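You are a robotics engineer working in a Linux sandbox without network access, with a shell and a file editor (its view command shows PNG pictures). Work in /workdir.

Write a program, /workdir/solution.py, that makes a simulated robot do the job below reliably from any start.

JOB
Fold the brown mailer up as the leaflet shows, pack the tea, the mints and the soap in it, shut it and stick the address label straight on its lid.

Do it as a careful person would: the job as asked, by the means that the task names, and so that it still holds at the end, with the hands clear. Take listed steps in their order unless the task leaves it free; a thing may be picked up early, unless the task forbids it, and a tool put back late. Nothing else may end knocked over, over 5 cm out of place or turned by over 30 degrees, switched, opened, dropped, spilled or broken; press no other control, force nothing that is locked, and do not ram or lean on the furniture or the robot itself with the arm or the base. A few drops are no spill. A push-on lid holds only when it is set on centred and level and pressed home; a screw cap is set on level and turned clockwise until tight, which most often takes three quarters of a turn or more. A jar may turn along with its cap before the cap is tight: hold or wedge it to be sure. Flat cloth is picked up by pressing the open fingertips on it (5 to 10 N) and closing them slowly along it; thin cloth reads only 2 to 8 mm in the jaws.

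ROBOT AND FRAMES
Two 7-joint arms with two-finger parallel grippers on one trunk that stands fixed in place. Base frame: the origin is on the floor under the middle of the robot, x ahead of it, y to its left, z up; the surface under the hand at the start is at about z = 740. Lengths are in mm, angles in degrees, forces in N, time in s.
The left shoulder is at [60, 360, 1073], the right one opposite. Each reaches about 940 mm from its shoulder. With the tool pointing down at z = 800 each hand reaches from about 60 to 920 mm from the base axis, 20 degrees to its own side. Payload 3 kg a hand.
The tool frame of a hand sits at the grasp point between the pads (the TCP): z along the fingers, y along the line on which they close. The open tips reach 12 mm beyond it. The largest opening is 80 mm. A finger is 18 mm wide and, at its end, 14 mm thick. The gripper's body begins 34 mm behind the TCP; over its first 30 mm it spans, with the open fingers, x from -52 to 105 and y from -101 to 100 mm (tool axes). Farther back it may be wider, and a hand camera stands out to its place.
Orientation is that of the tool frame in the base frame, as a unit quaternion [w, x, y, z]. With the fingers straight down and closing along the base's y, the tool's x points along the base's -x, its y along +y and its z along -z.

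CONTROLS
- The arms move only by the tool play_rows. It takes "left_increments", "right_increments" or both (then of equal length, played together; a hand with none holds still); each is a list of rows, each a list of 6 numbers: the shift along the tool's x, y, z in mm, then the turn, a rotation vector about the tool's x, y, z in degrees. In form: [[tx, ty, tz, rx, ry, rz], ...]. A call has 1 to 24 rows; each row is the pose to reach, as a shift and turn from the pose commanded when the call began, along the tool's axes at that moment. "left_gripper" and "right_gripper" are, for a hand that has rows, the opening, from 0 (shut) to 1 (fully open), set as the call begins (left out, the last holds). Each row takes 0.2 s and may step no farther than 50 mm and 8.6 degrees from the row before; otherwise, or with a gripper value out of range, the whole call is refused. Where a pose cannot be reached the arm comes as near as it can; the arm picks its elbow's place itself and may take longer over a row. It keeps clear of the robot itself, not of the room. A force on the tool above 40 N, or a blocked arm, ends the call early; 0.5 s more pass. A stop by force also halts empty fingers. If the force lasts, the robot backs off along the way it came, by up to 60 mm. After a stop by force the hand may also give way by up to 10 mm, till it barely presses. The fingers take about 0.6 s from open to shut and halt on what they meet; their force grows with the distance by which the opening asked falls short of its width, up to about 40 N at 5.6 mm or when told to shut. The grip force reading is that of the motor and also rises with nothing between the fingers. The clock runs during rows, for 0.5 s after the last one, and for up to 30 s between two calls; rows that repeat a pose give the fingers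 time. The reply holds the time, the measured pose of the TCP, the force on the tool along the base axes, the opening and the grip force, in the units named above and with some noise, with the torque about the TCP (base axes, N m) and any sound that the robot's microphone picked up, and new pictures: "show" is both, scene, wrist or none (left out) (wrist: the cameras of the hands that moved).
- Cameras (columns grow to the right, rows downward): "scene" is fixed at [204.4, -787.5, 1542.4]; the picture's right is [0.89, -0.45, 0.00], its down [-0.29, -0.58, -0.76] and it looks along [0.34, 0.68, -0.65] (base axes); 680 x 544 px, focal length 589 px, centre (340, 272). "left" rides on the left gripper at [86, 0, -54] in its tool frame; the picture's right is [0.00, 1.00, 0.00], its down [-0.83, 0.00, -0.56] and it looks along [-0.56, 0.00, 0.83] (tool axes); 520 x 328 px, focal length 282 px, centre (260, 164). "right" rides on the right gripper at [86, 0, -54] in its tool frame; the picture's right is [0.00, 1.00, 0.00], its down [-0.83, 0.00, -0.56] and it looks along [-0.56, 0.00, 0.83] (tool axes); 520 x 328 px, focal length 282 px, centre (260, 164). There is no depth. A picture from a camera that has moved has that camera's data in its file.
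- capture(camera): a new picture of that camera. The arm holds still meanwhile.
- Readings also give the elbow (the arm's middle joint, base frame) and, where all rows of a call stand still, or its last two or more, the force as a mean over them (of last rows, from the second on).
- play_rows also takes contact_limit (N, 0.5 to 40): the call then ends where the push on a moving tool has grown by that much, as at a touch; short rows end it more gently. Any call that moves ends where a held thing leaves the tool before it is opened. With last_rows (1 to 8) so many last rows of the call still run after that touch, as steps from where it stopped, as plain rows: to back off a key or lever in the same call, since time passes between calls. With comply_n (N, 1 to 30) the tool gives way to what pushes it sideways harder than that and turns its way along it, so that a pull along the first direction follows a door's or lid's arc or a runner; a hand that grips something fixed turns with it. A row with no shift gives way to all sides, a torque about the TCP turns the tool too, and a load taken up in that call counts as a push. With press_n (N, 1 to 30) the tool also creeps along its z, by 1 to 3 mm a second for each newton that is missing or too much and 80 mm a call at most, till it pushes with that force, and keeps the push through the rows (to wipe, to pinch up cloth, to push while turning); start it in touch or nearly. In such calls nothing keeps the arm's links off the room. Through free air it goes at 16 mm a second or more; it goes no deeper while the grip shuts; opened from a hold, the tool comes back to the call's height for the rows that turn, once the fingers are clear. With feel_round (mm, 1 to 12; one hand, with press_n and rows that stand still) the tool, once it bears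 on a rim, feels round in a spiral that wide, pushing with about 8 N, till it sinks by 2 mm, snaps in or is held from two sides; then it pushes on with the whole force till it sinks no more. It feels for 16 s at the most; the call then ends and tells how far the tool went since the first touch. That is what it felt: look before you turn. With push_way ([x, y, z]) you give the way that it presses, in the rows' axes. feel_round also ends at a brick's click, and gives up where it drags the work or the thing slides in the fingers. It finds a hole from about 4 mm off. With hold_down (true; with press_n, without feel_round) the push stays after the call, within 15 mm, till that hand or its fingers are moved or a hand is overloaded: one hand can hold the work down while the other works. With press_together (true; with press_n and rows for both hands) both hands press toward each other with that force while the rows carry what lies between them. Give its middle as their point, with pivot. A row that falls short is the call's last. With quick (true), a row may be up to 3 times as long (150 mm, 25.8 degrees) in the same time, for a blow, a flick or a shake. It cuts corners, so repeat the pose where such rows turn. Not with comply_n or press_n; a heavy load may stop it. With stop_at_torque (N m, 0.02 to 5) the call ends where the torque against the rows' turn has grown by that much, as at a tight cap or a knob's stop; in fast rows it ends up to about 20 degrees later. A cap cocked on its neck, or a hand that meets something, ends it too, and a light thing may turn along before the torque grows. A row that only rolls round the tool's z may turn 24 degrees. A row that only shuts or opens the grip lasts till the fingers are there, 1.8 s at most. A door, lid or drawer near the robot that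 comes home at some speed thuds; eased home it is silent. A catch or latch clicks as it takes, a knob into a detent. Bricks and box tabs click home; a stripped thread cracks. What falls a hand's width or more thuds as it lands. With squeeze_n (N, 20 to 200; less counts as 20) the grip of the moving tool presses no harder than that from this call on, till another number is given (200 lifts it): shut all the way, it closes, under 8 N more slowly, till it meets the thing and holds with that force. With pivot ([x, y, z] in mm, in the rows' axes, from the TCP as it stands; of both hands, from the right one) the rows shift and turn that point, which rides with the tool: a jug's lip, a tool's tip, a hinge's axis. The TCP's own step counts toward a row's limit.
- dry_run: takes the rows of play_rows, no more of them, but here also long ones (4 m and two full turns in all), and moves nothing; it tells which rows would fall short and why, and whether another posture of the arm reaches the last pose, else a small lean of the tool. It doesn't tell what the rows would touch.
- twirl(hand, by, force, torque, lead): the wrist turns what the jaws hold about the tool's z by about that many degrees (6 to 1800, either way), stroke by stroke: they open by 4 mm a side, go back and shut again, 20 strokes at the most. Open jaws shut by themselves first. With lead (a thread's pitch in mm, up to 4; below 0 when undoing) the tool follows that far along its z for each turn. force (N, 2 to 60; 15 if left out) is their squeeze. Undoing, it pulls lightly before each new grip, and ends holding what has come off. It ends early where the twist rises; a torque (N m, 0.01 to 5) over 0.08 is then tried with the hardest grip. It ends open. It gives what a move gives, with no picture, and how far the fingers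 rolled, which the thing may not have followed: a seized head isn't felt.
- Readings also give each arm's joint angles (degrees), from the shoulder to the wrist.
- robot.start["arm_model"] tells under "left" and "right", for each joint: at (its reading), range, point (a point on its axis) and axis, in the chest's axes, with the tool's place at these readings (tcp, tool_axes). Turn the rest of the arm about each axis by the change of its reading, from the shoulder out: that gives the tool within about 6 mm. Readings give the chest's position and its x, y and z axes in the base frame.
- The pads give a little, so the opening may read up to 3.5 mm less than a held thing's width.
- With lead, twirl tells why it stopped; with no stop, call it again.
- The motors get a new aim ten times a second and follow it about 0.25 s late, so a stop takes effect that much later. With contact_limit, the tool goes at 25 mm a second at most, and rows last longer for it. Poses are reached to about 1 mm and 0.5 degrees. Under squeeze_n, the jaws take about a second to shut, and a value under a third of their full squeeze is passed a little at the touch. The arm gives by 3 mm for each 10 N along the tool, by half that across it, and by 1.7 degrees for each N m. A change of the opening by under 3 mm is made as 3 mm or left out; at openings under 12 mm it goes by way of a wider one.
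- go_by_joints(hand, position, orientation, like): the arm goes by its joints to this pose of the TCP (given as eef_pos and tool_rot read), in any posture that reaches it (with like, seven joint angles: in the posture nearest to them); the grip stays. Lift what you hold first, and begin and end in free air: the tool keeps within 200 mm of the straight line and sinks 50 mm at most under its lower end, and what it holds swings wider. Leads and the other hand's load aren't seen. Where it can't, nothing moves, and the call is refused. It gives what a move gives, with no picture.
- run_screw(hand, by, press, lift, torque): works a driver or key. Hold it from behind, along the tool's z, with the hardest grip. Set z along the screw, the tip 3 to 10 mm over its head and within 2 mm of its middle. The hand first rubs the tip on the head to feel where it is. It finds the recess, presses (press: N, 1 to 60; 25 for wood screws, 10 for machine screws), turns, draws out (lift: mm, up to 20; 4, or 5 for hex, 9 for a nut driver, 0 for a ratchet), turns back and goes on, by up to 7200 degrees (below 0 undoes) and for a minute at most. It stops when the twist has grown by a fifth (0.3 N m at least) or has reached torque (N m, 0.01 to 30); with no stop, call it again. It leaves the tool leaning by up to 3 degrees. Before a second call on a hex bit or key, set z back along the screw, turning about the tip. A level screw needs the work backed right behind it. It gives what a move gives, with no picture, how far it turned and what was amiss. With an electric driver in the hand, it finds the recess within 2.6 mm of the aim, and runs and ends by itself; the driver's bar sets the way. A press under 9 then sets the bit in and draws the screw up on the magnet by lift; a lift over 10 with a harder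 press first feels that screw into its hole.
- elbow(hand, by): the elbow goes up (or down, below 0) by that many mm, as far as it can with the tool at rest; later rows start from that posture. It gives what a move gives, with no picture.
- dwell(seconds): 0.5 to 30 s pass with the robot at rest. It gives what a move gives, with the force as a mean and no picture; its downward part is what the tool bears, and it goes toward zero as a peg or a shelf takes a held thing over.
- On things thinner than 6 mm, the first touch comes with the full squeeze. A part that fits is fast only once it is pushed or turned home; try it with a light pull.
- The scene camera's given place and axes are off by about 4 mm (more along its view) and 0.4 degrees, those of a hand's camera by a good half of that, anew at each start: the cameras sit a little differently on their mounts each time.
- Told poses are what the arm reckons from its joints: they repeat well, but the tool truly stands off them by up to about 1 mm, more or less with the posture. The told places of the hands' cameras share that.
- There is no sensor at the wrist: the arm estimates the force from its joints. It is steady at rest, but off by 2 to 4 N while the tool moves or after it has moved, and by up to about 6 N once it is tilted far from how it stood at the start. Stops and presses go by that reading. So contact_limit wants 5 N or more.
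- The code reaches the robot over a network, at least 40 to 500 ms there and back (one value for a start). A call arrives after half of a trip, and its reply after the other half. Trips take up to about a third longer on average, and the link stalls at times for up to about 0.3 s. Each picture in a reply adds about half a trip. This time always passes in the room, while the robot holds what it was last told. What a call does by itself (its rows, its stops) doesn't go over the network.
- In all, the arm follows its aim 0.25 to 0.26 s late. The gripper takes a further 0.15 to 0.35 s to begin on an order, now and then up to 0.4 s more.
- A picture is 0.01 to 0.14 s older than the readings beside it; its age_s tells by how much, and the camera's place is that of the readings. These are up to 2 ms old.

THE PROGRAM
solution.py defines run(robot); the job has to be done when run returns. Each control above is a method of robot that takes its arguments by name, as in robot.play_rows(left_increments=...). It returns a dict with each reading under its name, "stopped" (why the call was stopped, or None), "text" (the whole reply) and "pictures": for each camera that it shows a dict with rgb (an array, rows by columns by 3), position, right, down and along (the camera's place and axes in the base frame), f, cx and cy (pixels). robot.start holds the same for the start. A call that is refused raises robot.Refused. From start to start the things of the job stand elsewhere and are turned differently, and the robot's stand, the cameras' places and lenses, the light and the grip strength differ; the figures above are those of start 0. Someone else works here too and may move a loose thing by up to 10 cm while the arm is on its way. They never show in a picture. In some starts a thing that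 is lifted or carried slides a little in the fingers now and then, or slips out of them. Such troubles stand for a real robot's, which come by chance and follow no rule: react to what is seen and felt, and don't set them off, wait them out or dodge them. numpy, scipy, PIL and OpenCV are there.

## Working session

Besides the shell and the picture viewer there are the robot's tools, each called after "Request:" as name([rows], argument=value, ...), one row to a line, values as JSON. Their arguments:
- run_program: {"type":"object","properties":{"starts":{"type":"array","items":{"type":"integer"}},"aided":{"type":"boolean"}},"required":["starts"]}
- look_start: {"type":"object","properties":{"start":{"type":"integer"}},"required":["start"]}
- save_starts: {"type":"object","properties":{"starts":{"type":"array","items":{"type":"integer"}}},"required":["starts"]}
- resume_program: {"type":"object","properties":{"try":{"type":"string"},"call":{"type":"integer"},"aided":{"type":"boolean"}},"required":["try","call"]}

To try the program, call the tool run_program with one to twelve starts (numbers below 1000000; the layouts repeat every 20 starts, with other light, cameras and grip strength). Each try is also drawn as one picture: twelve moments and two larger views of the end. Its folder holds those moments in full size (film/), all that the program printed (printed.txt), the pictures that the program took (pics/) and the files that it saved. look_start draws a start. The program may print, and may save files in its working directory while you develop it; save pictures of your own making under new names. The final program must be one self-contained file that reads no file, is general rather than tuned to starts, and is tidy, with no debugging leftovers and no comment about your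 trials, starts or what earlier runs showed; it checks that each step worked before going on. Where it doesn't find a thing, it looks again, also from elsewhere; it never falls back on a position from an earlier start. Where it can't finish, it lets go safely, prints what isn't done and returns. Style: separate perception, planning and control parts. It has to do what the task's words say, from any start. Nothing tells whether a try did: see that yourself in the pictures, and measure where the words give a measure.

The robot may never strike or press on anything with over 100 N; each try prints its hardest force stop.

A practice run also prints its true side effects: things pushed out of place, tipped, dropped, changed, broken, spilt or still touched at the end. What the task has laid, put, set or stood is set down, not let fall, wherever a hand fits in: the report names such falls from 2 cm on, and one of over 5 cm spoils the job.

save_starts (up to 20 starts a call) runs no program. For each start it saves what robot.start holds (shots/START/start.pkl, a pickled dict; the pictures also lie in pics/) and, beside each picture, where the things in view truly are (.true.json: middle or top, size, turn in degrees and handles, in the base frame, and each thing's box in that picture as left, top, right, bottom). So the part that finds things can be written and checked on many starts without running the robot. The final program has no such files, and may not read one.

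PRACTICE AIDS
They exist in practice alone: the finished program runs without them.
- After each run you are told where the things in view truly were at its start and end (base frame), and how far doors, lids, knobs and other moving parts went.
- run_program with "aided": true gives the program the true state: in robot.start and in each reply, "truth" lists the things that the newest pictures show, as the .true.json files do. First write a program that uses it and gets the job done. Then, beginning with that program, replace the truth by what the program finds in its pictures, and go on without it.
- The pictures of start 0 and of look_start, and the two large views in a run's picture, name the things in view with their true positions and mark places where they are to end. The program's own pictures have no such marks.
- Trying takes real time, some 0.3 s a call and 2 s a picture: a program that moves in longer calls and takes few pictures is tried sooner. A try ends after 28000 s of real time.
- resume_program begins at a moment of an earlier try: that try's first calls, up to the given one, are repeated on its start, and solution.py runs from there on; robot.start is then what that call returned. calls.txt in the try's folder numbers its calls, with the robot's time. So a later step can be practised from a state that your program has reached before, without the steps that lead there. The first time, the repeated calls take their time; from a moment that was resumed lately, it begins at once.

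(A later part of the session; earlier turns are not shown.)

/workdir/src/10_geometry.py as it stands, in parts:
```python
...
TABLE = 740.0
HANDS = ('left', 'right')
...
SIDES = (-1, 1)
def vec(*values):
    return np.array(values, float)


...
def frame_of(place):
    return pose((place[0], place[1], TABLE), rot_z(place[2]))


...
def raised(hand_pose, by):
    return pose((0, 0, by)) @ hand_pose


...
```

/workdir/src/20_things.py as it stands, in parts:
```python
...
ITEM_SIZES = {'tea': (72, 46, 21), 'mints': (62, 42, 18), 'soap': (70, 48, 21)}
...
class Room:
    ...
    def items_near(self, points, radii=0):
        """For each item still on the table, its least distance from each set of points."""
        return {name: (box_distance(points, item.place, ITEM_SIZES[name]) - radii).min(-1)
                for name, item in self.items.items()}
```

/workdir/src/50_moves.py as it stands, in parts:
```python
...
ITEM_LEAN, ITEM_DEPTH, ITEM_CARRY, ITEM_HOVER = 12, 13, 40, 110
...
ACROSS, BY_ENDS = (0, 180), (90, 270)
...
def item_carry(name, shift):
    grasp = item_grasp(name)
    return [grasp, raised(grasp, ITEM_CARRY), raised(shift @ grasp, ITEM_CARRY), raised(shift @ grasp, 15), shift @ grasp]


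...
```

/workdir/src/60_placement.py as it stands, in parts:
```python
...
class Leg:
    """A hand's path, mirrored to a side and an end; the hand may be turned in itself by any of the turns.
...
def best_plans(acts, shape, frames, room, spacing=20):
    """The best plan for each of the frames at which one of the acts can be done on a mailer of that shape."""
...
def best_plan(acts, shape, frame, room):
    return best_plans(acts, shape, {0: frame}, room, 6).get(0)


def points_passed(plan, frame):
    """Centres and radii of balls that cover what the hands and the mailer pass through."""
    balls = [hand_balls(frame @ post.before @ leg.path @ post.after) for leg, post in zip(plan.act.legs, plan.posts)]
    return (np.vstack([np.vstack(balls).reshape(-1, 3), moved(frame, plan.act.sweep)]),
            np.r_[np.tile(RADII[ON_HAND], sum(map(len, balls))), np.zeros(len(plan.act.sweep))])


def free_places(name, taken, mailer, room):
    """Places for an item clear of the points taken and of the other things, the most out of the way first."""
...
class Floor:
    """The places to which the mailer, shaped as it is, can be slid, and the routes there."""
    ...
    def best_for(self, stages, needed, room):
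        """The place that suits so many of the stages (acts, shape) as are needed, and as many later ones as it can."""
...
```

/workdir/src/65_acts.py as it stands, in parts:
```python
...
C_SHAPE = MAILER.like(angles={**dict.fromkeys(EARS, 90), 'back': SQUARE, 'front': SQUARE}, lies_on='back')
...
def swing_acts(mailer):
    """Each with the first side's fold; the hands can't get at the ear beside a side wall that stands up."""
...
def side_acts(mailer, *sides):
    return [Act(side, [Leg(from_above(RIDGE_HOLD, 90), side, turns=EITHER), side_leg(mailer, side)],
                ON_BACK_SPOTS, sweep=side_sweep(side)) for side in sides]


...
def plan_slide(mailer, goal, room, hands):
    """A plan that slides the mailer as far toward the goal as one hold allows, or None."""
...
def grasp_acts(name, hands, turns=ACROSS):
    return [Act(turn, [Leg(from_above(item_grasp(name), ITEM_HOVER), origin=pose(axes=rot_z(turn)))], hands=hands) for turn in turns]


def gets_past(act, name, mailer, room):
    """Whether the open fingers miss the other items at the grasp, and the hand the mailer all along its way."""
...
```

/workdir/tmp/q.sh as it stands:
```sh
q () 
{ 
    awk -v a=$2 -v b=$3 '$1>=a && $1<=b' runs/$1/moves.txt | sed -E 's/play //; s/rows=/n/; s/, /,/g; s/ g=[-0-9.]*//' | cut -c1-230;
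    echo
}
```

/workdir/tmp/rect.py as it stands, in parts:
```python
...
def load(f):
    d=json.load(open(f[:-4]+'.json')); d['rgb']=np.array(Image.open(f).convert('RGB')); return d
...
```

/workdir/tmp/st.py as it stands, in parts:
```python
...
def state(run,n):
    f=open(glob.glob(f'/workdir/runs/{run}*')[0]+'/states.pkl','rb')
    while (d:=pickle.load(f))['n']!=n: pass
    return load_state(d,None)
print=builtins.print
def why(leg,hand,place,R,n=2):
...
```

```bash
cd /workdir && for d in runs/077_* runs/082_*; do echo "$(basename $d): $(awk '/^==/{s=$2} /heard/{match($0,/heard[^\/]*/); printf "%s[%s] ", substr(s,1,6), substr($0,RSTART+7,RLENGTH-7)}' $d/log.txt | cut -c1-260)"; done
```

```text
077_start40: raise_[click, click] lock_s[click, click] 
077_start41: raise_[click, click] lock_s[click, click] 
077_start42: raise_[thud ] raise_[thud ] raise_[click, click] lock_s[click, click] 
077_start44: raise_[click, click] lock_s[click, click] 
077_start46: raise_[click, click] lock_s[click, click] 
077_start49: raise_[click, click] lock_s[click, click] 
077_start50: raise_[click, click] lock_s[click, click] 
077_start52: raise_[click, click] lock_s[click, click] 
077_start54: raise_[click, click] lock_s[click, click] 
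077_start59: raise_[click, click] lock_s[click, click] 
082_start42: raise_[click, click] lock_s[click, click] 
082_start43: 
082_start45: raise_[click, click] lock_s[click, click] 
082_start47: raise_[click, click] lock_s[click, click] pack_i[thud ] 
082_start48: raise_[click, click] lock_s[click, click] 
082_start51: raise_[click, click] lock_s[click, click] 
082_start53: raise_[click, click] lock_s[click, click] pack_i[thud ] 
082_start55: raise_[click, click ] 
082_start56: raise_[click, click] lock_s[click, click] 
082_start57: raise_[click, click] lock_s[click, click] 
082_start58: raise_[click, click] lock_s[click, click] pack_i[thud ] 
082_start60: raise_[click, click] lock_s[click, click] 
```

```bash
cd /workdir && ./sec 082_start43 'fold_ear|raise|survey' 150 | grep -v "not done" | head -70; ./sec 082_start45 'fold_ear' 150 | head -12
```

```text
--- 082_start43
== fold_ear #24 t=60
 plan ('ear', 1, 1) lr [327.8 74.4 -96.5] merit 4
 #40 stopped in row 11 (left hand):  40 N 
PRINT fold 4 of the ears: stopped in row 11 (left hand):  40 N 
 #52 look [327.2 77.2 -95.6] base err [-0.8 0.2 0.5] yaw 0.4 rbe=0/?
== fold_ear #52 t=130
 #65 look [327.1 76.7 -95.6] base err [-0.9 -0.3 0.5] yaw 0.4 
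 #71 stopped in row 20 (left hand): the held thing left the tool
PRINT fold 4 of the ears: stopped in row 20 (left hand): the held thing left the tool
 #77 look [327.2 77. -95.6] base err [-0.8 0. 0.5] yaw 0.4 
 read_item #79 mints 2 None [571.0, 633.0, 749.0] -178.0 0
 read_item #101 mints 10 (array([ 570.7, 632.9, -175. ]), 18, np.float64(0.89), np.float64(1.6)) [571.0, 633.0, 749.0] -178.0 0
 read_item #103 mints 11 (array([570.5, 632.4, 3.1]), 18, np.float64(0.95), np.float64(1.1)) [571.0, 633.0, 749.0] -178.0 0
== fold_ear #104 t=272
 slide #104 left merit 25 [327.2 77. -95.6] -> [460. 20. -30.]
 #117 look [412.8 54.8 -68.4] base err [-0.2 -0.2 -0.5] yaw -0.4 
 slide #117 left merit 25 [412.8 54.8 -68.4] -> [460. 20. -30.]
 #128 look [437.3 33.3 -51.7] base err [-0.7 0.3 -0.5] yaw 0.3 
 plan ('ear', 1, -1) lr [437.3 33.3 -51.7] merit 25
 #157 look [437.2 33.3 -51.8] base err [-0.8 0.3 -0.5] yaw 0.2 rfe=93/?
== fold_ear #157 t=404
 plan ('ear', -1, 1) rl [437.2 33.3 -51.8] merit 18
 #173 stopped in row 3 (right hand):  40 N 
PRINT fold 3 of the ears: stopped in row 3 (right hand):  40 N 
 #186 look [437.5 32. -52.1] base err [-0.5 0. 0.5] yaw -0.1 lbe=-0/0.2
== fold_ear #186 t=461
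 plan ('ear', 1, 1) rl [437.5 32. -52.1] merit 17
 #218 look [436.8 34.1 -51.6] base err [-0.2 0.1 -0.5] yaw 0.4 rbe=94/?
== fold_ear #218 t=532
 plan ('ear', -1, 1) rl [436.8 34.1 -51.6] merit 18
 #234 stopped in row 4 (right hand):  40 N 
PRINT fold 2 of the ears: stopped in row 4 (right hand):  40 N 
 #247 look [437.4 32.6 -52.1] base err [-0.6 -0.4 -0.5] yaw -0.1 lbe=-0/0.1
== fold_ear #247 t=590
 plan ('ear', -1, -1) lr [437.4 32.6 -52.1] merit 10
 #282 look [438.7 31.9 -51.6] base err [-0.3 -0.1 -0.5] yaw 0.4 lfe=94/?
== fold_ear #282 t=668
 slide #282 left merit 22 [438.7 31.9 -51.6] -> [440. -0. -30.]
 #297 look [438.7 0.9 -30.2] base err [-0.3 0.9 -0.5] yaw -0.2 
 plan ('ear', -1, 1) rl [438.7 0.9 -30.2] merit 14
 #313 stopped in row 11 (right hand):  40 N 
PRINT fold 1 of the ears: stopped in row 11 (right hand):  40 N 
 #326 look [439.9 -0.4 -30.7] base err [-0.1 0.6 -0.5] yaw 0.3 lbe=-0/?
== fold_ear #326 t=763
 slide #326 left merit 25 [439.9 -0.4 -30.7] -> [440. -40. -20.]
 #340 look [438.5 -40.1 -20.1] base err [-0.5 -0.1 -0.5] yaw -0.1 
 plan ('ear', -1, 1) rl [438.5 -40.1 -20.1] merit 16
 #369 look [438.1 -40.2 -20.2] base err [-0.9 -0.2 -0.5] yaw -0.2 lbe=93/?
== raise_walls #369 t=860
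PRINT raise the walls: the soap cannot be moved to a free place
 #371 look [438.2 -40.1 -20.1] base err [-0.8 -0.1 -0.5] yaw -0.1 
== raise_walls #371 t=860
PRINT raise the walls: the soap cannot be moved to a free place
 #373 look [438.2 -40.2 -20.1] base err [-0.8 -0.2 -0.5] yaw -0.1 
== raise_walls #373 t=860
PRINT raise the walls: the soap cannot be moved to a free place
 #375 look [438.2 -40.1 -20.2] base err [-0.8 -0.1 -0.5] yaw -0.2 
== raise_walls #375 t=860
PRINT raise the walls: the soap cannot be moved to a free place
 #377 look [438.2 -40.1 -20.1] base err [-0.8 -0.1 -0.5] yaw -0.1 
== raise_walls #377 t=860
PRINT raise the walls: the soap cannot be moved to a free place
 #379 look [438.2 -40.1 -20.2] base err [-0.8 -0.1 -0.5] yaw -0.2 
END #379 t=860
 brown mailer [439.0, -40.0, 742.0] -20.0 0 [740.0, 743.0]
 inside -20.0
 tuck flap [534.0, 218.0, 742.0] -0.0
 address label [615.0, -275.0, 815.0] -91.0 0 [814.0, 816.0]
 tea [443.0, 659.0, 750.0] 59.0 0 [740.0, 761.0]
--- 082_start45
== fold_ear #24 t=59
 plan ('ear', -1, 1) rl [468.7 -61.8 27.1] merit 23
 #40 stopped in row 3 (right hand):  40 N 
PRINT fold 4 of the ears: stopped in row 3 (right hand):  40 N 
 #54 look [469.8 -60.7 26.9] base err [-1.2 0.3 -0.5] yaw -0.1 lbe=-1/?
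== fold_ear #54 t=124
 plan ('ear', -1, 1) rl [469.8 -60.7 26.9] merit 23
 #84 look [470.4 -60.8 26.6] base err [-1.6 0.2 -0.5] yaw -0.4 lbe=95/?
== fold_ear #84 t=187
 plan ('ear', 1, 1) rl [470.4 -60.8 26.6] merit 25
 #108 look [470.1 -60.6 26.7] base err [-1.9 0.4 -0.5] yaw -0.3 rbe=93/?
```

```bash
cd /workdir && . tmp/q.sh; q 082_start43 32 40; q 082_start43 168 173;  q 082_start43 231 234; q 082_start43 310 313; q 082_start45 36 40; q 082_start43 53 72
```

```text
32 go_b r n0 p=[455.2,-277.6,875.9] F=[-0.2,0.4,1.0] w=80.0 oF=[1.4,0.0,24.5] q=[-25,12,43,138,-30,63,-92] | 
33 go_b r n0 p=[416.2,-169.1,842.6] F=[0.0,0.0,0.6] w=80.0 oF=[1.2,0.4,24.5] q=[-38,29,68,140,-44,59,-93] | 
34 go_b r n0 p=[405.5,-59.3,924.1] F=[-0.4,0.5,-0.1] w=80.0 oF=[0.8,1.0,24.7] q=[-52,48,92,141,-60,58,-92] | 
35 r n7 p=[404.5,-57.8,757.6] F=[0.2,1.2,1.4] w=80.0 oF=[0.3,0.2,24.2] q=[-31,55,60,136,-83,43,-80] | 
36 r n4 p=[405.0,-58.6,754.4] F=[-0.2,-0.2,8.1] w=80.0 oF=[1.1,0.4,24.4] q=[-31,56,60,136,-84,44,-80] | 
37 r n8 p=[405.4,-52.6,754.4] F=[-1.7,-5.7,3.4] w=80.0 oF=[1.1,0.3,24.1] q=[-30,57,60,135,-83,45,-80] | 
38 r n2 p=[406.1,-51.3,754.3] F=[-0.1,-8.8,2.2] w=80.0 oF=[-0.5,1.7,23.3] q=[-30,57,60,135,-83,45,-80] | 
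39 r n1 p=[406.1,-51.2,754.2] F=[0.6,-11.3,2.3] w=80.0 oF=[-0.1,1.6,23.4] q=[-29,57,60,135,-83,45,-80] | 
40 r n22 p=[407.0,-50.0,773.8] F=[2.3,1.0,0.4] w=80.0 oF=[-1.1,1.1,1.7] q=[-34,56,62,137,-84,39,-80] | mailer@327,77,741,-96

168 go_b l n0 p=[432.5,188.5,924.5] F=[-1.3,-2.2,-1.2] w=80.0 oF=[0.4,-4.1,23.9] q=[-78,51,98,150,-62,58,-74] | 
169 l n7 p=[432.5,186.7,757.4] F=[1.1,0.8,0.4] w=80.0 oF=[-0.3,-4.2,24.7] q=[-53,54,62,144,-89,44,-60] | 
170 l n4 p=[433.2,186.9,754.5] F=[0.3,-1.5,7.2] w=79.6 oF=[0.2,-3.4,23.6] q=[-53,55,61,143,-89,44,-60] | 
171 l n8 p=[437.3,182.6,754.2] F=[-2.6,5.0,4.3] w=80.0 oF=[0.4,-3.9,23.6] q=[-52,55,61,142,-89,44,-60] | 
172 l n2 p=[437.5,182.4,753.9] F=[-7.2,11.3,6.4] w=80.0 oF=[0.4,-3.9,23.5] q=[-52,55,61,142,-88,44,-60] | 
173 l n22 p=[438.1,181.6,754.4] F=[-0.1,-0.2,0.2] w=80.0 oF=[0.9,-1.8,3.9] q=[-51,55,61,142,-88,44,-60] | 

231 l n4 p=[432.0,187.9,754.3] F=[0.7,-0.5,6.8] w=80.0 oF=[0.9,-2.5,24.2] q=[-62,71,68,144,-97,60,-61] | 
232 l n8 p=[435.7,183.0,754.3] F=[-2.4,5.8,3.8] w=80.0 oF=[1.0,-2.9,24.3] q=[-61,72,68,143,-97,61,-61] | 
233 l n2 p=[436.4,183.1,754.1] F=[-5.4,8.7,2.7] w=80.0 oF=[1.5,-3.1,24.0] q=[-61,72,68,143,-97,61,-61] | 
234 l n22 p=[438.1,182.1,754.2] F=[1.2,-1.0,0.3] w=80.0 oF=[0.7,-0.1,3.6] q=[-60,72,68,143,-97,61,-61] | mailer@438,33,741,-52

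310 l n4 p=[377.5,142.1,754.2] F=[1.7,0.0,8.9] w=79.6 oF=[1.1,-2.9,24.3] q=[-51,62,66,148,-96,53,-27] | 
311 l n8 p=[383.5,138.8,754.4] F=[-3.0,2.5,4.6] w=80.0 oF=[1.1,-3.0,24.1] q=[-50,63,66,147,-96,53,-28] | 
312 l n2 p=[384.2,138.4,754.1] F=[-10.7,7.0,4.6] w=80.0 oF=[1.1,-3.8,24.1] q=[-51,64,66,146,-96,54,-28] | 
313 l n22 p=[385.2,138.3,773.6] F=[0.0,-0.2,1.1] w=80.0 oF=[1.1,0.3,2.2] q=[-54,61,68,150,-102,51,-24] | 

36 l n7 p=[315.7,-36.1,757.5] F=[0.0,-0.3,-1.4] w=80.0 oF=[-6.4,-1.6,25.8] q=[0,43,50,134,-71,36,43] | 
37 l n4 p=[316.1,-36.5,753.9] F=[-0.2,-0.8,6.5] w=80.0 oF=[-5.9,-2.0,25.4] q=[0,44,49,134,-71,36,43] | 
38 l n8 p=[322.5,-32.6,754.0] F=[-2.1,1.0,2.4] w=80.0 oF=[-5.6,-1.7,25.2] q=[-1,44,49,134,-71,36,42] | 
39 l n2 p=[323.3,-32.2,754.1] F=[-5.6,-1.5,2.1] w=80.0 oF=[-5.5,-1.8,25.3] q=[-1,44,49,134,-71,36,42] | 
40 l n22 p=[324.0,-31.3,753.9] F=[-0.3,-0.5,-0.5] w=80.0 oF=[-0.1,2.1,1.0] q=[-1,44,49,134,-71,36,42] | 

53 go_b l n0 p=[455.6,367.8,870.1] F=[0.8,0.6,0.9] w=80.0 oF=[0.5,0.8,-0.4] q=[-22,0,19,152,16,36,-140] | 
54 l n3 p=[454.8,368.0,799.4] F=[0.7,0.0,0.4] w=68.0 oF=[0.6,-1.0,1.0] q=[-25,14,21,151,12,23,-138] | 
56 l n9 p=[455.9,368.8,759.7] F=[0.9,2.3,0.8] w=68.0 oF=[0.0,-1.1,0.7] q=[-24,22,19,150,9,17,-136] | 
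57 l n4 p=[455.9,368.8,759.8] F=[1.1,2.3,0.7] w=44.9 oF=[0.2,-0.9,0.7] q=[-24,22,19,150,9,17,-136] | 
58 l n15 p=[444.1,662.9,774.7] F=[-0.2,0.1,-0.3] w=44.9 oF=[-0.1,-0.7,1.1] q=[-46,27,6,130,2,34,-163] | tea@442,660,766,59
59 l n8 p=[444.9,662.4,759.6] F=[-0.6,0.3,3.0] w=44.9 oF=[0.2,-0.4,1.1] q=[-46,30,6,129,1,32,-163] | tea@443,659,751,59
60 l n4 p=[444.9,662.2,758.7] F=[-0.5,0.8,0.9] w=53.9 oF=[0.2,-0.4,1.1] q=[-46,30,6,129,1,32,-163] | 
61 l n3 p=[443.9,662.5,868.7] F=[-0.3,0.5,0.2] w=53.9 oF=[0.6,0.8,-0.1] q=[-47,14,8,131,3,46,-163] | 
63 go_b l n0 p=[487.8,382.1,1128.7] F=[-0.3,1.2,0.0] w=53.9 oF=[0.3,0.2,0.0] q=[-2,-23,-1,134,0,69,-93] | 
66 go_b l n0 p=[535.9,252.7,867.1] F=[-0.2,1.5,-0.7] w=53.9 oF=[1.2,0.7,0.7] q=[-40,23,51,131,-18,48,-146] | 
67 l n3 p=[536.2,252.2,796.7] F=[-0.1,-0.3,-0.2] w=63.9 oF=[1.0,0.9,1.3] q=[-32,32,42,130,-28,40,-140] | 
69 l n9 p=[536.8,253.2,756.6] F=[-0.4,-0.3,1.0] w=63.9 oF=[1.2,0.9,1.3] q=[-29,38,37,128,-33,37,-138] | 
70 l n4 p=[536.8,253.3,756.6] F=[-0.4,-0.3,1.2] w=41.5 oF=[1.2,1.0,1.3] q=[-29,38,37,128,-33,37,-138] | 
71 l n20 p=[579.2,660.6,777.6] F=[0.4,-0.6,0.6] w=28.6 oF=[1.0,0.2,0.8] q=[-55,44,28,104,-32,51,-181] | mints@571,633,749,-178
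72 l n3 p=[579.2,661.1,777.7] F=[-0.1,-0.6,0.8] w=40.9 oF=[1.0,0.3,0.7] q=[-56,44,28,104,-32,52,-181] | 
```

```bash
cd /workdir && cat src/60_placement.py src/65_acts.py; cat tmp/st.py
```

```text
# ======================================================================================
# Planning: which arm does what, in which posture, and where the mailer has to be for it
# ======================================================================================

AS_IS, FLIP = np.eye(4), pose(axes=rot_z(180))
EITHER = (AS_IS, FLIP)
PARKED = vec(-3, -23, 0, 134, 0, 69, -93)
# A merit is the least of a plan's margins, in degrees for joints and in steps of 2 mm for distances.
GOOD, BEARABLE = 9, 3


class Leg:
    """A hand's path, mirrored to a side and an end; the hand may be turned in itself by any of the turns.

    The other hand rests at the end of the leg before, or leaves from there, during all of this one or the given
    share of it. A grip is the pose in the mailer's frame at which the hand carries it along.
    """

    def __init__(self, path, side=1, end=1, turns=(AS_IS,), leave=(), shared=1.0, grip=None, at_feeder=False, origin=AS_IS):
        few = path[:1]
        for hand_pose in path[1:]:
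            if len(spaced(few[-1], [hand_pose], 25, 7)) > 1 or hand_pose is path[-1]:
                few.append(hand_pose)
        work = few[:1] + spaced(few[0], few[1:], 50, 14)
        samples = np.unique(np.linspace(0, len(work) - 1, len(work) // 3 + 2).round().astype(int))
        self.path = np.array(work + spaced(work[-1], leave, 80, 14))
        self.checked = np.r_[samples, len(work):len(self.path)]
        self.rest, self.shared, self.at_feeder = len(samples) - 1, math.ceil(shared * len(samples)), at_feeder
        self.before = origin @ np.diag([side, end, 1.0, 1])
        self.carried = np.eye(4)[None] if grip is None else self.before @ self.path[self.checked] @ np.linalg.inv(grip)
        self.afters = [turn @ np.diag([1, side * end, 1.0, 1]) for turn in turns]


# A leg as planned: the hand, its first posture, and what stands before and after each of the leg's poses.
Post = namedtuple('Post', 'hand joints before after')
# Legs that the hands take in turn to work on a subject; spots of the mailer that have to lie on the table;
# who may begin; points that the mailer passes on the way.
Act = namedtuple('Act', 'subject legs spots hands sweep', defaults=((), HANDS, np.zeros((0, 3))))
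Option = namedtuple('Option', 'merit posts balls')
Plan = namedtuple('Plan', 'merit act posts')


def hand_balls(poses):
    return moved(poses, BALLS[ON_HAND, 1:4])


def arm_clearance(balls, room, feeder=True):
    """How clear an arm is of the room, the table and itself."""
    rest = balls[..., ~UPPER_ARM & ~ON_HAND, :], RADII[~UPPER_ARM & ~ON_HAND]
    own = ball_gaps(balls[..., NEAR_SHOULDER, :], balls[..., NEAR_WRIST, :], RADII[NEAR_SHOULDER], RADII[NEAR_WRIST])
    return np.min([(room.clearance(rest[0]) - rest[1]).min(-1), (rest[0][..., 2] - rest[1]).min(-1) - TABLE - 8,
                   (room.clearance(balls[..., ON_HAND, :], feeder) - RADII[ON_HAND]).min(-1),
                   2 * own.min((-1, -2)) - 8], 0)


def leg_options(leg, hand, frames, room, standing, spacing):
    """The ways to take a leg, best first, for each of the frames (a dict) that has any."""
    cases = [(key, after) for key in frames for after in leg.afters]
    paths = np.array([frames[key] @ leg.before @ leg.path @ after for key, after in cases])
    clear = (room.clearance(hand_balls(paths[:, leg.checked]), not leg.at_feeder) - RADII[ON_HAND]).min((1, 2))
    free = np.nonzero(clear > 2 * BEARABLE)[0]
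    index, tracks, spare = joint_tracks(hand, paths[free], spacing)
    index, balls = free[index], arm_balls(hand, tracks[:, leg.checked])
    merits = np.minimum(spare, arm_clearance(balls, room, not leg.at_feeder).min(1) / 2)
    for joints in (joints for name, joints in room.shunned if name == hand):
        merits = np.where(abs(tracks[:, 0] - joints).max(1) < 15, np.minimum(merits, BEARABLE + 1.5), merits)
    strain = abs(tracks[:, 0] - PARKED)[:, :6].max(1) / 60
    options = {}
    for i in np.argsort(strain - merits):
        key, after = cases[index[i]]
        if merits[i] > BEARABLE and len(options.get(key, ())) < 40:
            gaps = ball_gaps(balls[i][:, ON_LINKS], moved(frames[key] @ leg.carried, standing), RADII[ON_LINKS], 0)
            merit = min(merits[i], gaps.min(initial=99) / 2)
            post = Post(hand, tracks[i, 0], leg.before, after)
            options.setdefault(key, []).append(Option(merit - strain[i] / 4, [post], balls[i]))
    return options


def chained(earlier, later, leg):
    """Each later option after the earlier one that suits it best. The hands themselves miss each other by their paths."""
    result = []
    for option in later:
        best = Option(BEARABLE, None, None)
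        for before in earlier:
            if min(before.merit, option.merit) > best.merit:
                gaps = ball_gaps(option.balls[:leg.shared], before.balls[:, None])[..., ~np.outer(ON_HAND, ON_HAND)]
                merit = min(before.merit, option.merit, gaps.min() / 2)
                if merit > best.merit:
                    best = Option(merit, before.posts + option.posts, option.balls[leg.rest:])
        result += [best] if best.posts else []
    return sorted(result, key=lambda option: -option.merit)


def best_plans(acts, shape, frames, room, spacing=20):
    """The best plan for each of the frames at which one of the acts can be done on a mailer of that shape."""
    outline = shape.outline_points(45) if shape else np.zeros((0, 3))
    plans = {}
    for act in acts:
        for first in act.hands:
            hands = [first, OTHER[first]] * len(act.legs)
            left = {key: frame for key, frame in frames.items() if plans.get(key, (0,))[0] < 2 * GOOD
                    and all(room.inland(moved(frame, (*spot, 0))) > 8 for spot in act.spots)}
            options = []
            for leg, hand in reversed(list(zip(act.legs, hands))):
                options.insert(0, leg_options(leg, hand, left, room, outline[outline[:, 2] > 30], spacing) if left else {})
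                left = {key: left[key] for key in options[0]}
            for key in left:
                chain = [Option(99, [], arm_balls(OTHER[first], PARKED[None]))]
                for i, leg in enumerate(act.legs):
                    chain = chained(chain, options[i][key], leg)
                if chain and chain[0].merit > plans.get(key, (0,))[0]:
                    plans[key] = Plan(chain[0].merit, act, chain[0].posts)
    return plans


def best_plan(acts, shape, frame, room):
    return best_plans(acts, shape, {0: frame}, room, 6).get(0)


def points_passed(plan, frame):
    """Centres and radii of balls that cover what the hands and the mailer pass through."""
    balls = [hand_balls(frame @ post.before @ leg.path @ post.after) for leg, post in zip(plan.act.legs, plan.posts)]
    return (np.vstack([np.vstack(balls).reshape(-1, 3), moved(frame, plan.act.sweep)]),
            np.r_[np.tile(RADII[ON_HAND], sum(map(len, balls))), np.zeros(len(plan.act.sweep))])


def free_places(name, taken, mailer, room):
    """Places for an item clear of the points taken and of the other things, the most out of the way first."""
    place = room.items[name].place
    spots = lifted(CELLS[::6, ::6].reshape(-1, 2), TABLE + CARD)
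    outline = lifted(moved(mailer.frame, mailer.outline_points())[:, :2], TABLE)
    spare = np.min([room.inland(spots) - 75, room.clearance(spots) - 65,
                    *[ball_gaps(spots, points, np.zeros(len(spots)), gap).min(1, initial=99)
                      for points, gap in ((taken, 72), (outline, 110))],
                    *[box_distance(spots, item.place, ITEM_SIZES[other]) - 65
                      for other, item in room.items.items() if other != name]], 0)
    worth = abs(spots[:, 1]) + 3 * np.minimum(spare, 25) - 0.4 * np.linalg.norm(spots[:, :2] - place[:2], axis=1)
    return [vec(*spots[i, :2], place[2] + turn) for i in np.argsort(-worth) if spare[i] > 0 for turn in (0, 60, -60)]


def way_between(hand, start, goal, other_joints, room, mailer_points, hanging=0):
    """Postures in a row from start to goal that keep the arm and what hangs from it clear, or None."""
    other = arm_balls(OTHER[hand], other_joints)
    shares = np.linspace(0, 1, 13)[:, None]
    middle = (start + goal) / 2
    detours = np.random.default_rng(0).normal((0, -15, 0, 0, 0, 0, 0), 22, (320, 7)) * np.linspace(4, 0.2, 320).clip(0, 1)[:, None]
    vias = np.r_[[middle, PARKED], middle + detours].clip(JOINT_LOW + 5, JOINT_HIGH - 5)
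    best = (-15, None)
    for via in sorted(vias, key=lambda via: np.linalg.norm(via - middle)):
        track = np.r_[start + shares * (via - start), via + shares[1:] * (goal - via)]
        balls = arm_balls(hand, track)
        load = link_frames(track)[:, 7, None, :, 3] * (1, 1 if hand == 'right' else -1, 1)
        balls, radii = np.concatenate([balls, load], 1), np.r_[RADII, hanging]
        clear = np.min([arm_clearance(balls[:, :-1], room), room.clearance(load[:, 0]) - hanging,
                        ball_gaps(balls, other, radii).min((1, 2)), (balls[..., 2] - radii).min(1) - TABLE - 25,
                        ball_gaps(balls, mailer_points, radii, 0).min((1, 2), initial=99)], 0)
        rising = 4 * np.arange(len(track))
        wanted = np.minimum(np.minimum(clear[0] + rising, clear[-1] + rising[::-1]) - 4, 35)
        best = max(best, ((clear - wanted).min(), [goal] if np.allclose(via, middle) else [via, goal]), key=lambda way: way[0])
        if best[0] >= 0:
            break
    return best[1]


class Floor:
    """The places to which the mailer, shaped as it is, can be slid, and the routes there."""

    AXES = np.arange(220, 781, 20.0), np.arange(-320, 401, 20.0), np.arange(-180, 180, 5.0)

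    def __init__(self, mailer, room):
        self.start = mailer.place
        self.places = np.stack(np.meshgrid(*self.AXES, indexing='ij'), -1).reshape(-1, 3)
        outline = mailer.outline_points(40)
        free = room.clearance(lifted(CELLS.reshape(-1, 2), TABLE + CARD)).reshape(CELLS.shape[:2])
        shifts = lifted(self.places[::len(self.AXES[2]), :2], 0)[:, None]
        self.margins = np.stack([np.minimum(room.read(free, points).min(1), room.inland(points.mean(1)) / 2 - 20)
                                 for yaw in self.AXES[2] for points in [shifts + outline @ rot_z(yaw).T]], 1).ravel()
        toll = 1 + (np.maximum(25 - self.margins, 0) / 6) ** 2 + 200 * (self.margins < 0)
        nodes = np.arange(len(self.places)).reshape([len(axis) for axis in self.AXES])
        padded = np.pad(np.pad(nodes, ((1, 1), (1, 1), (0, 0)), 'edge'), ((0, 0), (0, 0), (1, 1)), 'wrap')
        steps = np.array(list(itertools.product((-1, 0, 1), repeat=3)))
        neighbours = np.lib.stride_tricks.sliding_window_view(padded, (3, 3, 3)).reshape(-1, len(steps))
        weights = toll[neighbours] * np.linalg.norm(steps * (20, 20, 14), axis=1)
        graph = sparse.csr_matrix((weights.ravel(), neighbours.ravel(), np.arange(0, weights.size + 1, len(steps))))
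        self.costs, self.came_from = sparse.csgraph.dijkstra(graph, indices=self.nearest(self.start), return_predecessors=True)

    def nearest(self, place):
        return int(np.linalg.norm(np.c_[self.places[:, :2] - place[:2], wrapped(self.places[:, 2] - place[2])], axis=1).argmin())

    def route(self, goal):
        nodes = [self.nearest(goal)]
        while self.came_from[nodes[-1]] >= 0:
            nodes.append(self.came_from[nodes[-1]])
        places = np.vstack([self.start, self.places[nodes[-2:0:-1]], goal])
        places[:, 2] = np.unwrap(places[:, 2], period=360)
        places[1:-1] = (places[:-2] + places[1:-1] + places[2:]) / 3
        return list(places)

    def best_for(self, stages, needed, room):
        """The place that suits so many of the stages (acts, shape) as are needed, and as many later ones as it can."""
        usable = (self.margins > 12) & (self.costs < 4000) & (self.places[:, 2] % 10 == 0)
        usable &= (self.places[:, 0] + self.places[:, 1]) % 40 == 0
        nodes = sorted(np.nonzero(usable)[0], key=lambda node: self.costs[node])
        scores = {}
        for batch in np.split(nodes, [500, 1500, 3500]):
            merits = dict.fromkeys(batch, math.inf)
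            for acts, shape in stages[:needed]:
                plans = best_plans(acts, shape, {node: frame_of(self.places[node]) for node in merits}, room)
                merits = {node: min(merits[node], plan.merit) for node, plan in plans.items()}
            scores.update({node: self.costs[node] + 150 * max(14 - merit, 0) for node, merit in merits.items()})
            if sum(merit > GOOD for merit in merits.values()) > 20:
                break
        if not scores:
            return self.best_for(stages, needed - 1, room) if needed > 1 else None
        frames = {node: frame_of(self.places[node]) for node in sorted(scores, key=scores.get)[:300]}
        for acts, shape in stages[needed:]:
            plans = best_plans(acts, shape, frames, room)
            for node in frames:
                scores[node] += 50 * max(12 - plans[node].merit, 0) if node in plans else 600
        return self.places[min(frames, key=scores.get)]
ON_BACK_SPOTS = [(-90, HALF_DEPTH), (90, HALF_DEPTH), (0, 150)]
UPRIGHT_SPOTS = [(x, y) for x in (-100, 100) for y in (-90, 60)]
C_SHAPE = MAILER.like(angles={**dict.fromkeys(EARS, 90), 'back': SQUARE, 'front': SQUARE}, lies_on='back')


def ear_acts(*ears):
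    work = from_above(EAR_START, 170) + ear_lift(-3, 0) + EAR_RELEASE + EAR_OVER + [raised(EAR_OVER[-1], 100)]
    return [Act(ear, [Leg(from_above(BASE_HOLD, 170), *ear[1:]), Leg(work, *ear[1:])],
                [(ear[1] * 170, ear[2] * 92), (ear[1] * -52, 0)]) for ear in ears]


def side_leg(mailer, side):
    fold = side_fold(*mailer.side_shape(side))
    return Leg([raised(fold[0], 90)] + fold + [twisted(twist) for twist in TWISTS] + SIDE_LEAVE, side)


def side_sweep(side):
    return np.array([(side * (SIDE_HINGE + radius * c), HALF_DEPTH + radius * s, CARD)
                     for radius in (50, 95, 140) for c, s in map(cos_sin, range(-10, 91, 10))])


def swing_acts(mailer):
    """Each with the first side's fold; the hands can't get at the ear beside a side wall that stands up."""
    held, free = swing_held(mailer.wall_angles), swing_free(mailer.wall_angles)
    lowest = min(mailer.side_shape(side)[0] for side in SIDES)
    return [Act(side, [Leg(from_above(BACK_HOLD, 110), side, leave=BACK_LEAVE),
                       Leg([raised(held[0], 150)] + held + free, side, leave=swing_leave(free[-1]), shared=0.55),
                       Leg(from_above(roof_hold(), 90), side, turns=EITHER), side_leg(mailer, side)],
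                ON_BACK_SPOTS, sweep=side_sweep(side)) for side in SIDES if mailer.side_shape(side)[0] < lowest + 20]


def side_acts(mailer, *sides):
    return [Act(side, [Leg(from_above(RIDGE_HOLD, 90), side, turns=EITHER), side_leg(mailer, side)],
                ON_BACK_SPOTS, sweep=side_sweep(side)) for side in sides]


def wing_acts(*sides):
    work = from_above(WING_START, 170) + WING_LIFT + WING_RELEASE + WING_OVER + [raised(WING_OVER[-1], 130)]
    return [Act(side, [Leg(from_above(RIDGE_HOLD, 90), side, turns=EITHER, leave=RIDGE_TILT[-1:]), Leg(work, side)],
                ON_BACK_SPOTS + [(0, 195)]) for side in sides]


def elbow_room(outline):
    """Points on the table round what stands up; no hand gets at an item that lies nearer than these."""
    ring = 75 * np.array([cos_sin(angle) for angle in range(0, 360, 45)])
    return lifted((outline[outline[:, 2] > 30, None, :2] + ring).reshape(-1, 2), CARD)


def upright_acts():
    way = from_above(backed(WALL_PINCH, 45), 110) + [WALL_PINCH] + UPRIGHTING + [backed(UPRIGHTING[-1], 70)]
    base = MAILER.parts['base'].outline + (0, UPRIGHT_SHIFT)
    return [Act(side, [Leg(way, side)], base, sweep=elbow_room(lifted(along_outline(base, 30)[0], WALL_HEIGHT))) for side in SIDES]


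def slide_acts(mailer, route, hands):
    moves = np.linalg.inv(mailer.frame) @ np.array([frame_of(place) for place in route])
    outlines = moved(moves, mailer.outline_points(25))
    sweep = np.vstack([*outlines, elbow_room(outlines[-1])])
    return [Act((list(moves @ hold), opening), [Leg([backed(hold, 110), *moves @ hold, backed(moves[-1] @ hold, 110)], grip=hold)],
                hands=hands, sweep=sweep) for hold, opening in holds(mailer)]


def plan_slide(mailer, goal, room, hands):
    """A plan that slides the mailer as far toward the goal as one hold allows, or None."""
    route = Floor(mailer, room).route(goal)
    for count in sorted({math.ceil(share * len(route)) for share in (1, 0.8, 0.6, 0.45, 0.3, 0.2)} - {1}, reverse=True):
        plan = best_plan(slide_acts(mailer, route[:count], hands), mailer, mailer.frame, room)
        if plan:
            return plan
    return None


def grasp_acts(name, hands, turns=ACROSS):
    return [Act(turn, [Leg(from_above(item_grasp(name), ITEM_HOVER), origin=pose(axes=rot_z(turn)))], hands=hands) for turn in turns]


def gets_past(act, name, mailer, room):
    """Whether the open fingers miss the other items at the grasp, and the hand the mailer all along its way."""
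    frame, outline = room.items[name].frame @ act.legs[0].before, mailer.outline_points(10)
    standing = moved(mailer.frame, outline[outline[:, 2] > 10])
    reach = item_span(name, act.subject)[1] / 2 + FINGER_THICK
    tips = moved(frame @ item_grasp(name), list(itertools.product((-FINGER_HALF, 0, FINGER_HALF), (-reach, reach), [TIP])))
    return (all(gap > 6 for other, gap in room.items_near(tips).items() if other != name)
            and ball_gaps(hand_balls(frame @ act.legs[0].path), standing, RADII[ON_HAND], 0).min(initial=99) > 4)


def plan_grasp(name, hand, mailer, room):
    acts = [act for act in grasp_acts(name, (hand,)) if gets_past(act, name, mailer, room)]
    return best_plan(acts, None, room.items[name].frame, room)


def plan_aside(name, turns, taken, mailer, room):
    """A plan that carries the item just over the table to a free place, and the hand's way; or None."""
    frame, found = room.items[name].frame, []
    grasps = [act for act in grasp_acts(name, HANDS, turns) if gets_past(act, name, mailer, room)]
    for place, act in itertools.product(free_places(name, taken, mailer, room)[:200], grasps):
        origin = act.legs[0].before
        way = item_carry(name, np.linalg.inv(frame @ origin) @ frame_of(place) @ origin)
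        act = act._replace(legs=[Leg([raised(way[0], ITEM_HOVER), *way, raised(way[-1], ITEM_HOVER)], origin=origin)])
        plan = gets_past(act, name, mailer, room) and best_plan([act], None, frame, room)
        if plan:
            found.append((plan, way))
            if plan.merit > GOOD:
                break
    return max(found, key=lambda each: each[0].merit, default=None)


def plan_close_look(item, room):
    lookouts = [pose((0, 0, 190), facing(direction)) for direction in range(0, 360, 45)]
    return best_plan([Act(None, [Leg([lookout] * 2)]) for lookout in lookouts], None, item.frame, room)


def plan_toppling(item, height, room):
    return best_plan([Act(None, [Leg(toppling(height), 1, end, EITHER)]) for end in SIDES], None, item.frame, room)


def hands_in_reach(name, room):
    return [hand for hand in HANDS if best_plan(grasp_acts(name, (hand,)), None, room.items[name].frame, room)]


def release_acts(name, hands):
    return [Act(name, [Leg(item_way_in(name))], UPRIGHT_SPOTS, hands)]


def shut_acts():
    work = [raised(TUCK_BEND[0], 60)] + TUCK_BEND + [backed(TUCK_BEND[-1], 45), backed(TUCK_IN[0], 70)] + TUCK_IN + LID_DOWN
    return [Act('lid', [Leg(BACKSTOP_WAY), Leg(work + [raised(LID_DOWN[-1], 70)], turns=EITHER)], UPRIGHT_SPOTS)]


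def label_picks(room):
    """A plan for each hand and each way round in which it can take the label."""
    plans = []
    for swivel in (AS_IS, SWIVEL):
        if not any(plan.merit > GOOD for plan in plans):
            acts = [Act(lean, [Leg(label_pick(lean) + label_peel(lean), turns=(flip @ swivel,), at_feeder=True)], hands=(hand,))
                    for hand in HANDS for flip in EITHER for lean in PICK_LEANS]
            plans += filter(None, [best_plan([act], None, room.feeder.frame, room) for act in acts])
    enough = min(max([plan.merit for plan in plans], default=0) - 2, GOOD)
    return list({(plan.posts[0].hand, plan.posts[0].after[0, 0]): plan for plan in plans[::-1] if plan.merit > enough}.values())


def label_acts(picks):
    return [Act(pick, [Leg(LABEL_LAYING, way, way, (pick.posts[0].after,), LABEL_LEAVE, origin=LABEL_PLACE),
                       Leg(LABEL_PRESS_WAY, way, way, origin=LABEL_PLACE)],
                UPRIGHT_SPOTS, (pick.posts[0].hand,)) for pick in picks for way in SIDES]


def pressing_acts():
    return [Act('label', [Leg(LABEL_PRESS_WAY + [label_press(36), label_press(-36)], way, way, EITHER, origin=LABEL_PLACE)])
            for way in SIDES]
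import sys,pickle,glob,os
os.chdir('/workdir/tmp'); sys.path.insert(0,'/workdir')
from solution import *
import solution as S
def state(run,n):
    f=open(glob.glob(f'/workdir/runs/{run}*')[0]+'/states.pkl','rb')
    while (d:=pickle.load(f))['n']!=n: pass
    return load_state(d,None)
print=builtins.print
def why(leg,hand,place,R,n=2):
    for after in leg.afters:
        path=as_right(hand,frame_of(place)@leg.before@leg.path@after); idx,j=postures_at(path[:1],6); T=[j]
        if not len(j): print(hand,'no posture'); continue
        for k in range(len(path)): T.append(followed(T[-1],np.repeat(path[k:k+1],len(j),0)))
        T=np.stack(T[1:],1); d=np.abs(np.diff(T,axis=1,prepend=T[:,:1]))
        M=np.concatenate([T-JOINT_LOW,JOINT_HIGH-T,40-1.2*d],2); B=arm_balls(hand,T); c=arm_clearance(B,R,not leg.at_feeder)/2
        o=ball_gaps(B,arm_balls(OTHER[hand],PARKED)).min((-1,-2))/2
        M=np.concatenate([M,c[...,None],o[...,None]],2); m=M.min((1,2)); names=[f'q{i}{w}' for w in('lo','hi','jump') for i in range(1,8)]+['clear','other']
        for i in np.argsort(-m)[:n]:
            mm=M[i].min(0); o=np.argsort(mm)[:3]
            print('   ',hand[0],T[i,0].round(),[(names[a],int(mm[a]),int(M[i,:,a].argmin())) for a in o])
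```

```bash
cd /workdir && cat > tmp/t1.py <<'E'
from st import *
b=state('082_start43',369); R=b.room; m=b.mailer
print({k:v.place.round() for k,v in R.items.items()}, m.place, R.feeder.place)
stages=[(swing_acts(m),C_SHAPE)]+[(side_acts(m,s),C_SHAPE) for s in SIDES]
plan=best_plan(*stages[0],m.frame,R); print(plan and plan.merit)
goal=Floor(m,R).best_for(stages,1,R); print(goal)
sl=plan_slide(m,goal,R,HANDS); print(sl.merit)
pts,rad=points_passed(sl,m.frame); taken=pts[pts[:,2]<TABLE+60]
print(R.items_near(pts,rad))
fp=free_places('soap',taken,m,R); print(len(fp),[p[:2] for p in fp[::3]])
for turns in (ACROSS,BY_ENDS):
    acts=grasp_acts('soap',HANDS,turns)
    for a in acts:
        p=best_plan([a],None,R.items['soap'].frame,R)
        print(a.subject,gets_past(a,'soap',m,R),p and p.merit)
        why(a.legs[0],'left',R.items['soap'].place,R)
import matplotlib; 
E
python tmp/t1.py 2>&1 | cut -c1-600; head -12 runs/082_start43/log.txt | cut -c1-200
```

```text
{'tea': array([ 442.,  660., -121.]), 'mints': array([571., 632.,   3.]), 'soap': array([302., 391., 126.])} [438.1 -40.2 -20.2] [ 656.3 -275.4  -90.7]
None
[ 360.  160. -110.]
21.67584200229663
{'tea': np.float64(221.00948400156048), 'mints': np.float64(244.02165409897464), 'soap': np.float64(-6.963644079631436)}
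990 [array([330., 660.]), array([330., 600.]), array([330., 570.]), array([330., 630.]), array([330., 540.]), array([360., 540.]), array([360., 570.]), array([390., 540.]), array([300., 630.]), array([330., 510.]), array([360., 510.]), array([300., 600.]), array([690., 660.]), array([390., 510.]), array([720., 660.]), array([420., 510.]), array([330., 480.]), array([690., 630.]), array([300., 570.]), array([720., 630.]), array([420., 540.]), array([450., 510.]), array([480., 540.]), array([750., 660.]), array([750., 630.]), array([480., 510.]), array([390., 570.]), array([300., 540.]), array([
0 True 18.166819892172136
    l [124.  67. -96. 173.  69.  65.  82.] [('q4hi', 0, 0), ('q1hi', 5, 0), ('clear', 10, 3)]
    l [-56. -67.  84. 173.  69.  65.  82.] [('q4hi', 0, 0), ('q2lo', 3, 0), ('clear', 10, 3)]
180 True None
    l [-109.   26.  103.  160.  143.  -25. -206.] [('q1jump', -4, 3), ('q3jump', -3, 3), ('q7lo', 3, 0)]
    l [-108.   28.  104.  161.  138.  -26. -200.] [('q1jump', -7, 3), ('q3jump', -7, 3), ('q6lo', 6, 0)]
90 True None
    l [ 117.   43. -112.  172.   57.   58. -194.] [('q4hi', 2, 0), ('q7lo', 2, 3), ('q3jump', 4, 3)]
    l [ -63.  -43.   68.  172.   57.   58. -194.] [('q1lo', 1, 3), ('q4hi', 2, 0), ('q7lo', 2, 3)]
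270 True 3.541906478589013
    l [ 116.   13. -124.  161. -161.  -17. -170.] [('q1jump', -24, 2), ('q3jump', -19, 2), ('q5lo', 3, 0)]
    l [ 114.   14. -124.  162. -156.  -17. -176.] [('q1jump', -33, 2), ('q3jump', -29, 2), ('clear', 2, 1)]
Traceback (most recent call last):
  File "/workdir/tmp/t1.py", line 17, in <module>
    import matplotlib;
    ^^^^^^^^^^^^^^^^^
ModuleNotFoundError: No module named 'matplotlib'
  #24 survey [327.8  74.4 -96.5] base err [-0.2 -0.6  0.5] yaw -0.5 
== fold_ear #24 t=60 real=120
  plan ('ear', 1, 1) lr [327.8  74.4 -96.5] merit 4
   #40 play_rows stopped in row 11 (left hand): the force on the tool passed its limit at 40 N (the readings are from after the stop); the commanded pose is now the me
PRINT fold 4 of the ears: stopped in row 11 (left hand): the force on the tool passed its limit at 40 N (the readings are from after the stop); the commanded pose is now the measured one
  #52 look [327.2  77.2 -95.6] base err [-0.8  0.2  0.5] yaw 0.4 rbe=0/?
== fold_ear #52 t=130 real=209
   refound #55 tea [ 454.2  366.5 -121.4] [454.0, 366.0, 750.0] 59.0
  picked #57 tea left [ 454.2  366.5 -121.4] [454.0, 366.0, 751.0] 59.0 44.9
   refound #62 tea [ 442.1  659.6 -120.9] [443.0, 659.0, 750.0] 59.0
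  #65 look [327.1  76.7 -95.6] base err [-0.9 -0.3  0.5] yaw 0.4 
   refound #68 mints [ 533.7  252.6 -171.8] [534.0, 253.0, 749.0] -172.0
```

```bash
cd /workdir && cat > tmp/t1.py <<'E'
from st import *
import time
b=state('082_start43',369); R=b.room; m=b.mailer
sl=plan_slide(m,vec(360,160,-110),R,HANDS)
pts,rad=points_passed(sl,m.frame); taken=pts[pts[:,2]<TABLE+60]
fp=free_places('soap',taken,m,R)
a=grasp_acts('soap',HANDS,ACROSS)[0]
p=best_plan([a],None,R.items['soap'].frame,R); print(p.posts[0][:2])
frame=R.items['soap'].frame
ok=[];t=time.time()
for i,place in enumerate(fp):
    origin=a.legs[0].before
    way=item_carry('soap',np.linalg.inv(frame@origin)@frame_of(place)@origin)
    act=a._replace(legs=[Leg([raised(way[0],ITEM_HOVER),*way,raised(way[-1],ITEM_HOVER)],origin=origin)])
    g=gets_past(act,'soap',m,R); pl=best_plan([act],None,frame,R)
    if pl: ok.append((i,place.round().tolist(),bool(g),round(pl.merit)))
print(time.time()-t,len(ok),ok[:12])
E
python tmp/t1.py 2>&1 | cut -c1-1200
```

```text
('right', array([ 38.4,  69.9,  56.2,  64.6, -47.8,  61.4, -38. ]))
47.660412549972534 214 [(399, [360.0, -540.0, 126.0], False, 5), (401, [360.0, -540.0, 66.0], False, 5), (402, [390.0, -540.0, 126.0], False, 9), (403, [390.0, -540.0, 186.0], False, 5), (404, [390.0, -540.0, 66.0], False, 8), (408, [420.0, -540.0, 126.0], False, 11), (409, [420.0, -540.0, 186.0], False, 9), (410, [420.0, -540.0, 66.0], False, 9), (411, [450.0, -540.0, 126.0], False, 15), (412, [450.0, -540.0, 186.0], False, 17), (413, [450.0, -540.0, 66.0], False, 11), (414, [480.0, -540.0, 126.0], False, 18)]
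```

```bash
cd /workdir && cat > tmp/t2.py <<'E'
from st import *
import json
b=state('082_start43',369); R=b.room; R.shunned=[]
xs=range(220,821,40); ys=range(660,59,-40); yaws=range(0,180,30)
frames={(x,y,w):frame_of(vec(x,y,w)) for x in xs for y in ys for w in yaws}
A=best_plans(grasp_acts('soap',HANDS,ACROSS),None,frames,R,6); B=best_plans(grasp_acts('soap',HANDS,BY_ENDS),None,frames,R,6)
print('    ',' '.join('%3d'%x for x in xs))
for y in ys: print('%4d'%y,' '.join('%d/%d'%(sum((x,y,w) in A for w in yaws),sum((x,y,w) in A or (x,y,w) in B for w in yaws)) for x in xs))
P=[]
for f in sorted(glob.glob('/workdir/shots/*/pics/*scene.true.json'))[:40]:
    t=json.load(open(f)); t=t if isinstance(t,list) else t.get('things',t)
    for e in t:
        if e.get('name') in ITEM_SIZES: P.append(tuple(np.round(e.get('middle',e.get('top'))[:2]).astype(int).tolist()))
print(sorted(set(P)))
E
python tmp/t2.py 2>&1 | cut -c1-1200
```

```text
     220 260 300 340 380 420 460 500 540 580 620 660 700 740 780 820
 660 6/6 6/6 6/6 6/6 6/6 6/6 6/6 6/6 6/6 6/6 6/6 6/6 6/6 6/6 6/6 4/6
 620 6/6 6/6 6/6 6/6 6/6 6/6 6/6 6/6 6/6 6/6 6/6 6/6 6/6 6/6 6/6 6/6
 580 5/6 6/6 6/6 6/6 6/6 6/6 6/6 6/6 6/6 6/6 6/6 6/6 6/6 6/6 6/6 6/6
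 540 3/4 6/6 6/6 6/6 6/6 6/6 6/6 6/6 6/6 6/6 6/6 6/6 6/6 6/6 6/6 6/6
 500 1/2 4/4 5/6 6/6 6/6 6/6 6/6 6/6 6/6 6/6 6/6 6/6 6/6 6/6 6/6 6/6
 460 0/0 2/4 6/6 6/6 6/6 6/6 6/6 6/6 6/6 6/6 6/6 6/6 6/6 6/6 5/6 4/6
 420 0/0 3/6 5/6 6/6 6/6 6/6 6/6 6/6 6/6 6/6 6/6 5/6 4/6 4/6 2/4 2/4
 380 0/0 4/6 5/6 6/6 6/6 6/6 6/6 6/6 6/6 6/6 5/6 4/6 1/2 0/0 0/0 0/0
 340 3/6 6/6 6/6 6/6 6/6 6/6 6/6 6/6 6/6 6/6 4/6 3/6 0/0 0/0 0/0 0/0
 300 4/6 6/6 6/6 6/6 6/6 6/6 6/6 6/6 6/6 6/6 5/6 1/2 0/0 0/0 0/0 0/0
 260 5/6 6/6 6/6 6/6 6/6 6/6 6/6 6/6 6/6 6/6 4/6 2/4 0/0 0/0 0/0 0/0
 220 6/6 6/6 6/6 6/6 6/6 6/6 6/6 6/6 6/6 6/6 5/6 2/4 0/0 0/0 0/0 0/0
 180 6/6 6/6 6/6 6/6 6/6 6/6 6/6 6/6 6/6 6/6 6/6 2/4 0/0 0/0 0/0 0/0
 140 6/6 6/6 6/6 6/6 6/6 6/6 6/6 6/6 6/6 6/6 6/6 3/6 0/0 0/0 0/0 0/0
 100 6/6 6/6 6/6 6/6 6/6 6/6 6/6 6/6 6/6 6/6 6/6 4/6 1/2 0/0 0/0 0/0
  60 6/6 6/6 6/6 6/6 6/6 6/6 6/6 6/6 6/6 6/6 6/6 4/6 2/4 0/0 0/0 0/0
Traceback (most recent call last):
  File "/workdir/tmp/t2.py", line 13, in <module>
    if e.get('name') in ITEM_SIZES: P.append(tuple(np.round(e.get('middle',e.get('top'))[:2]).astype(int).tolist()))
                                                            ~~~~~~~~~~~~~~~~~~~~~~~~~~~~^^^^
TypeError: 'NoneType' object is not subscriptable
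```

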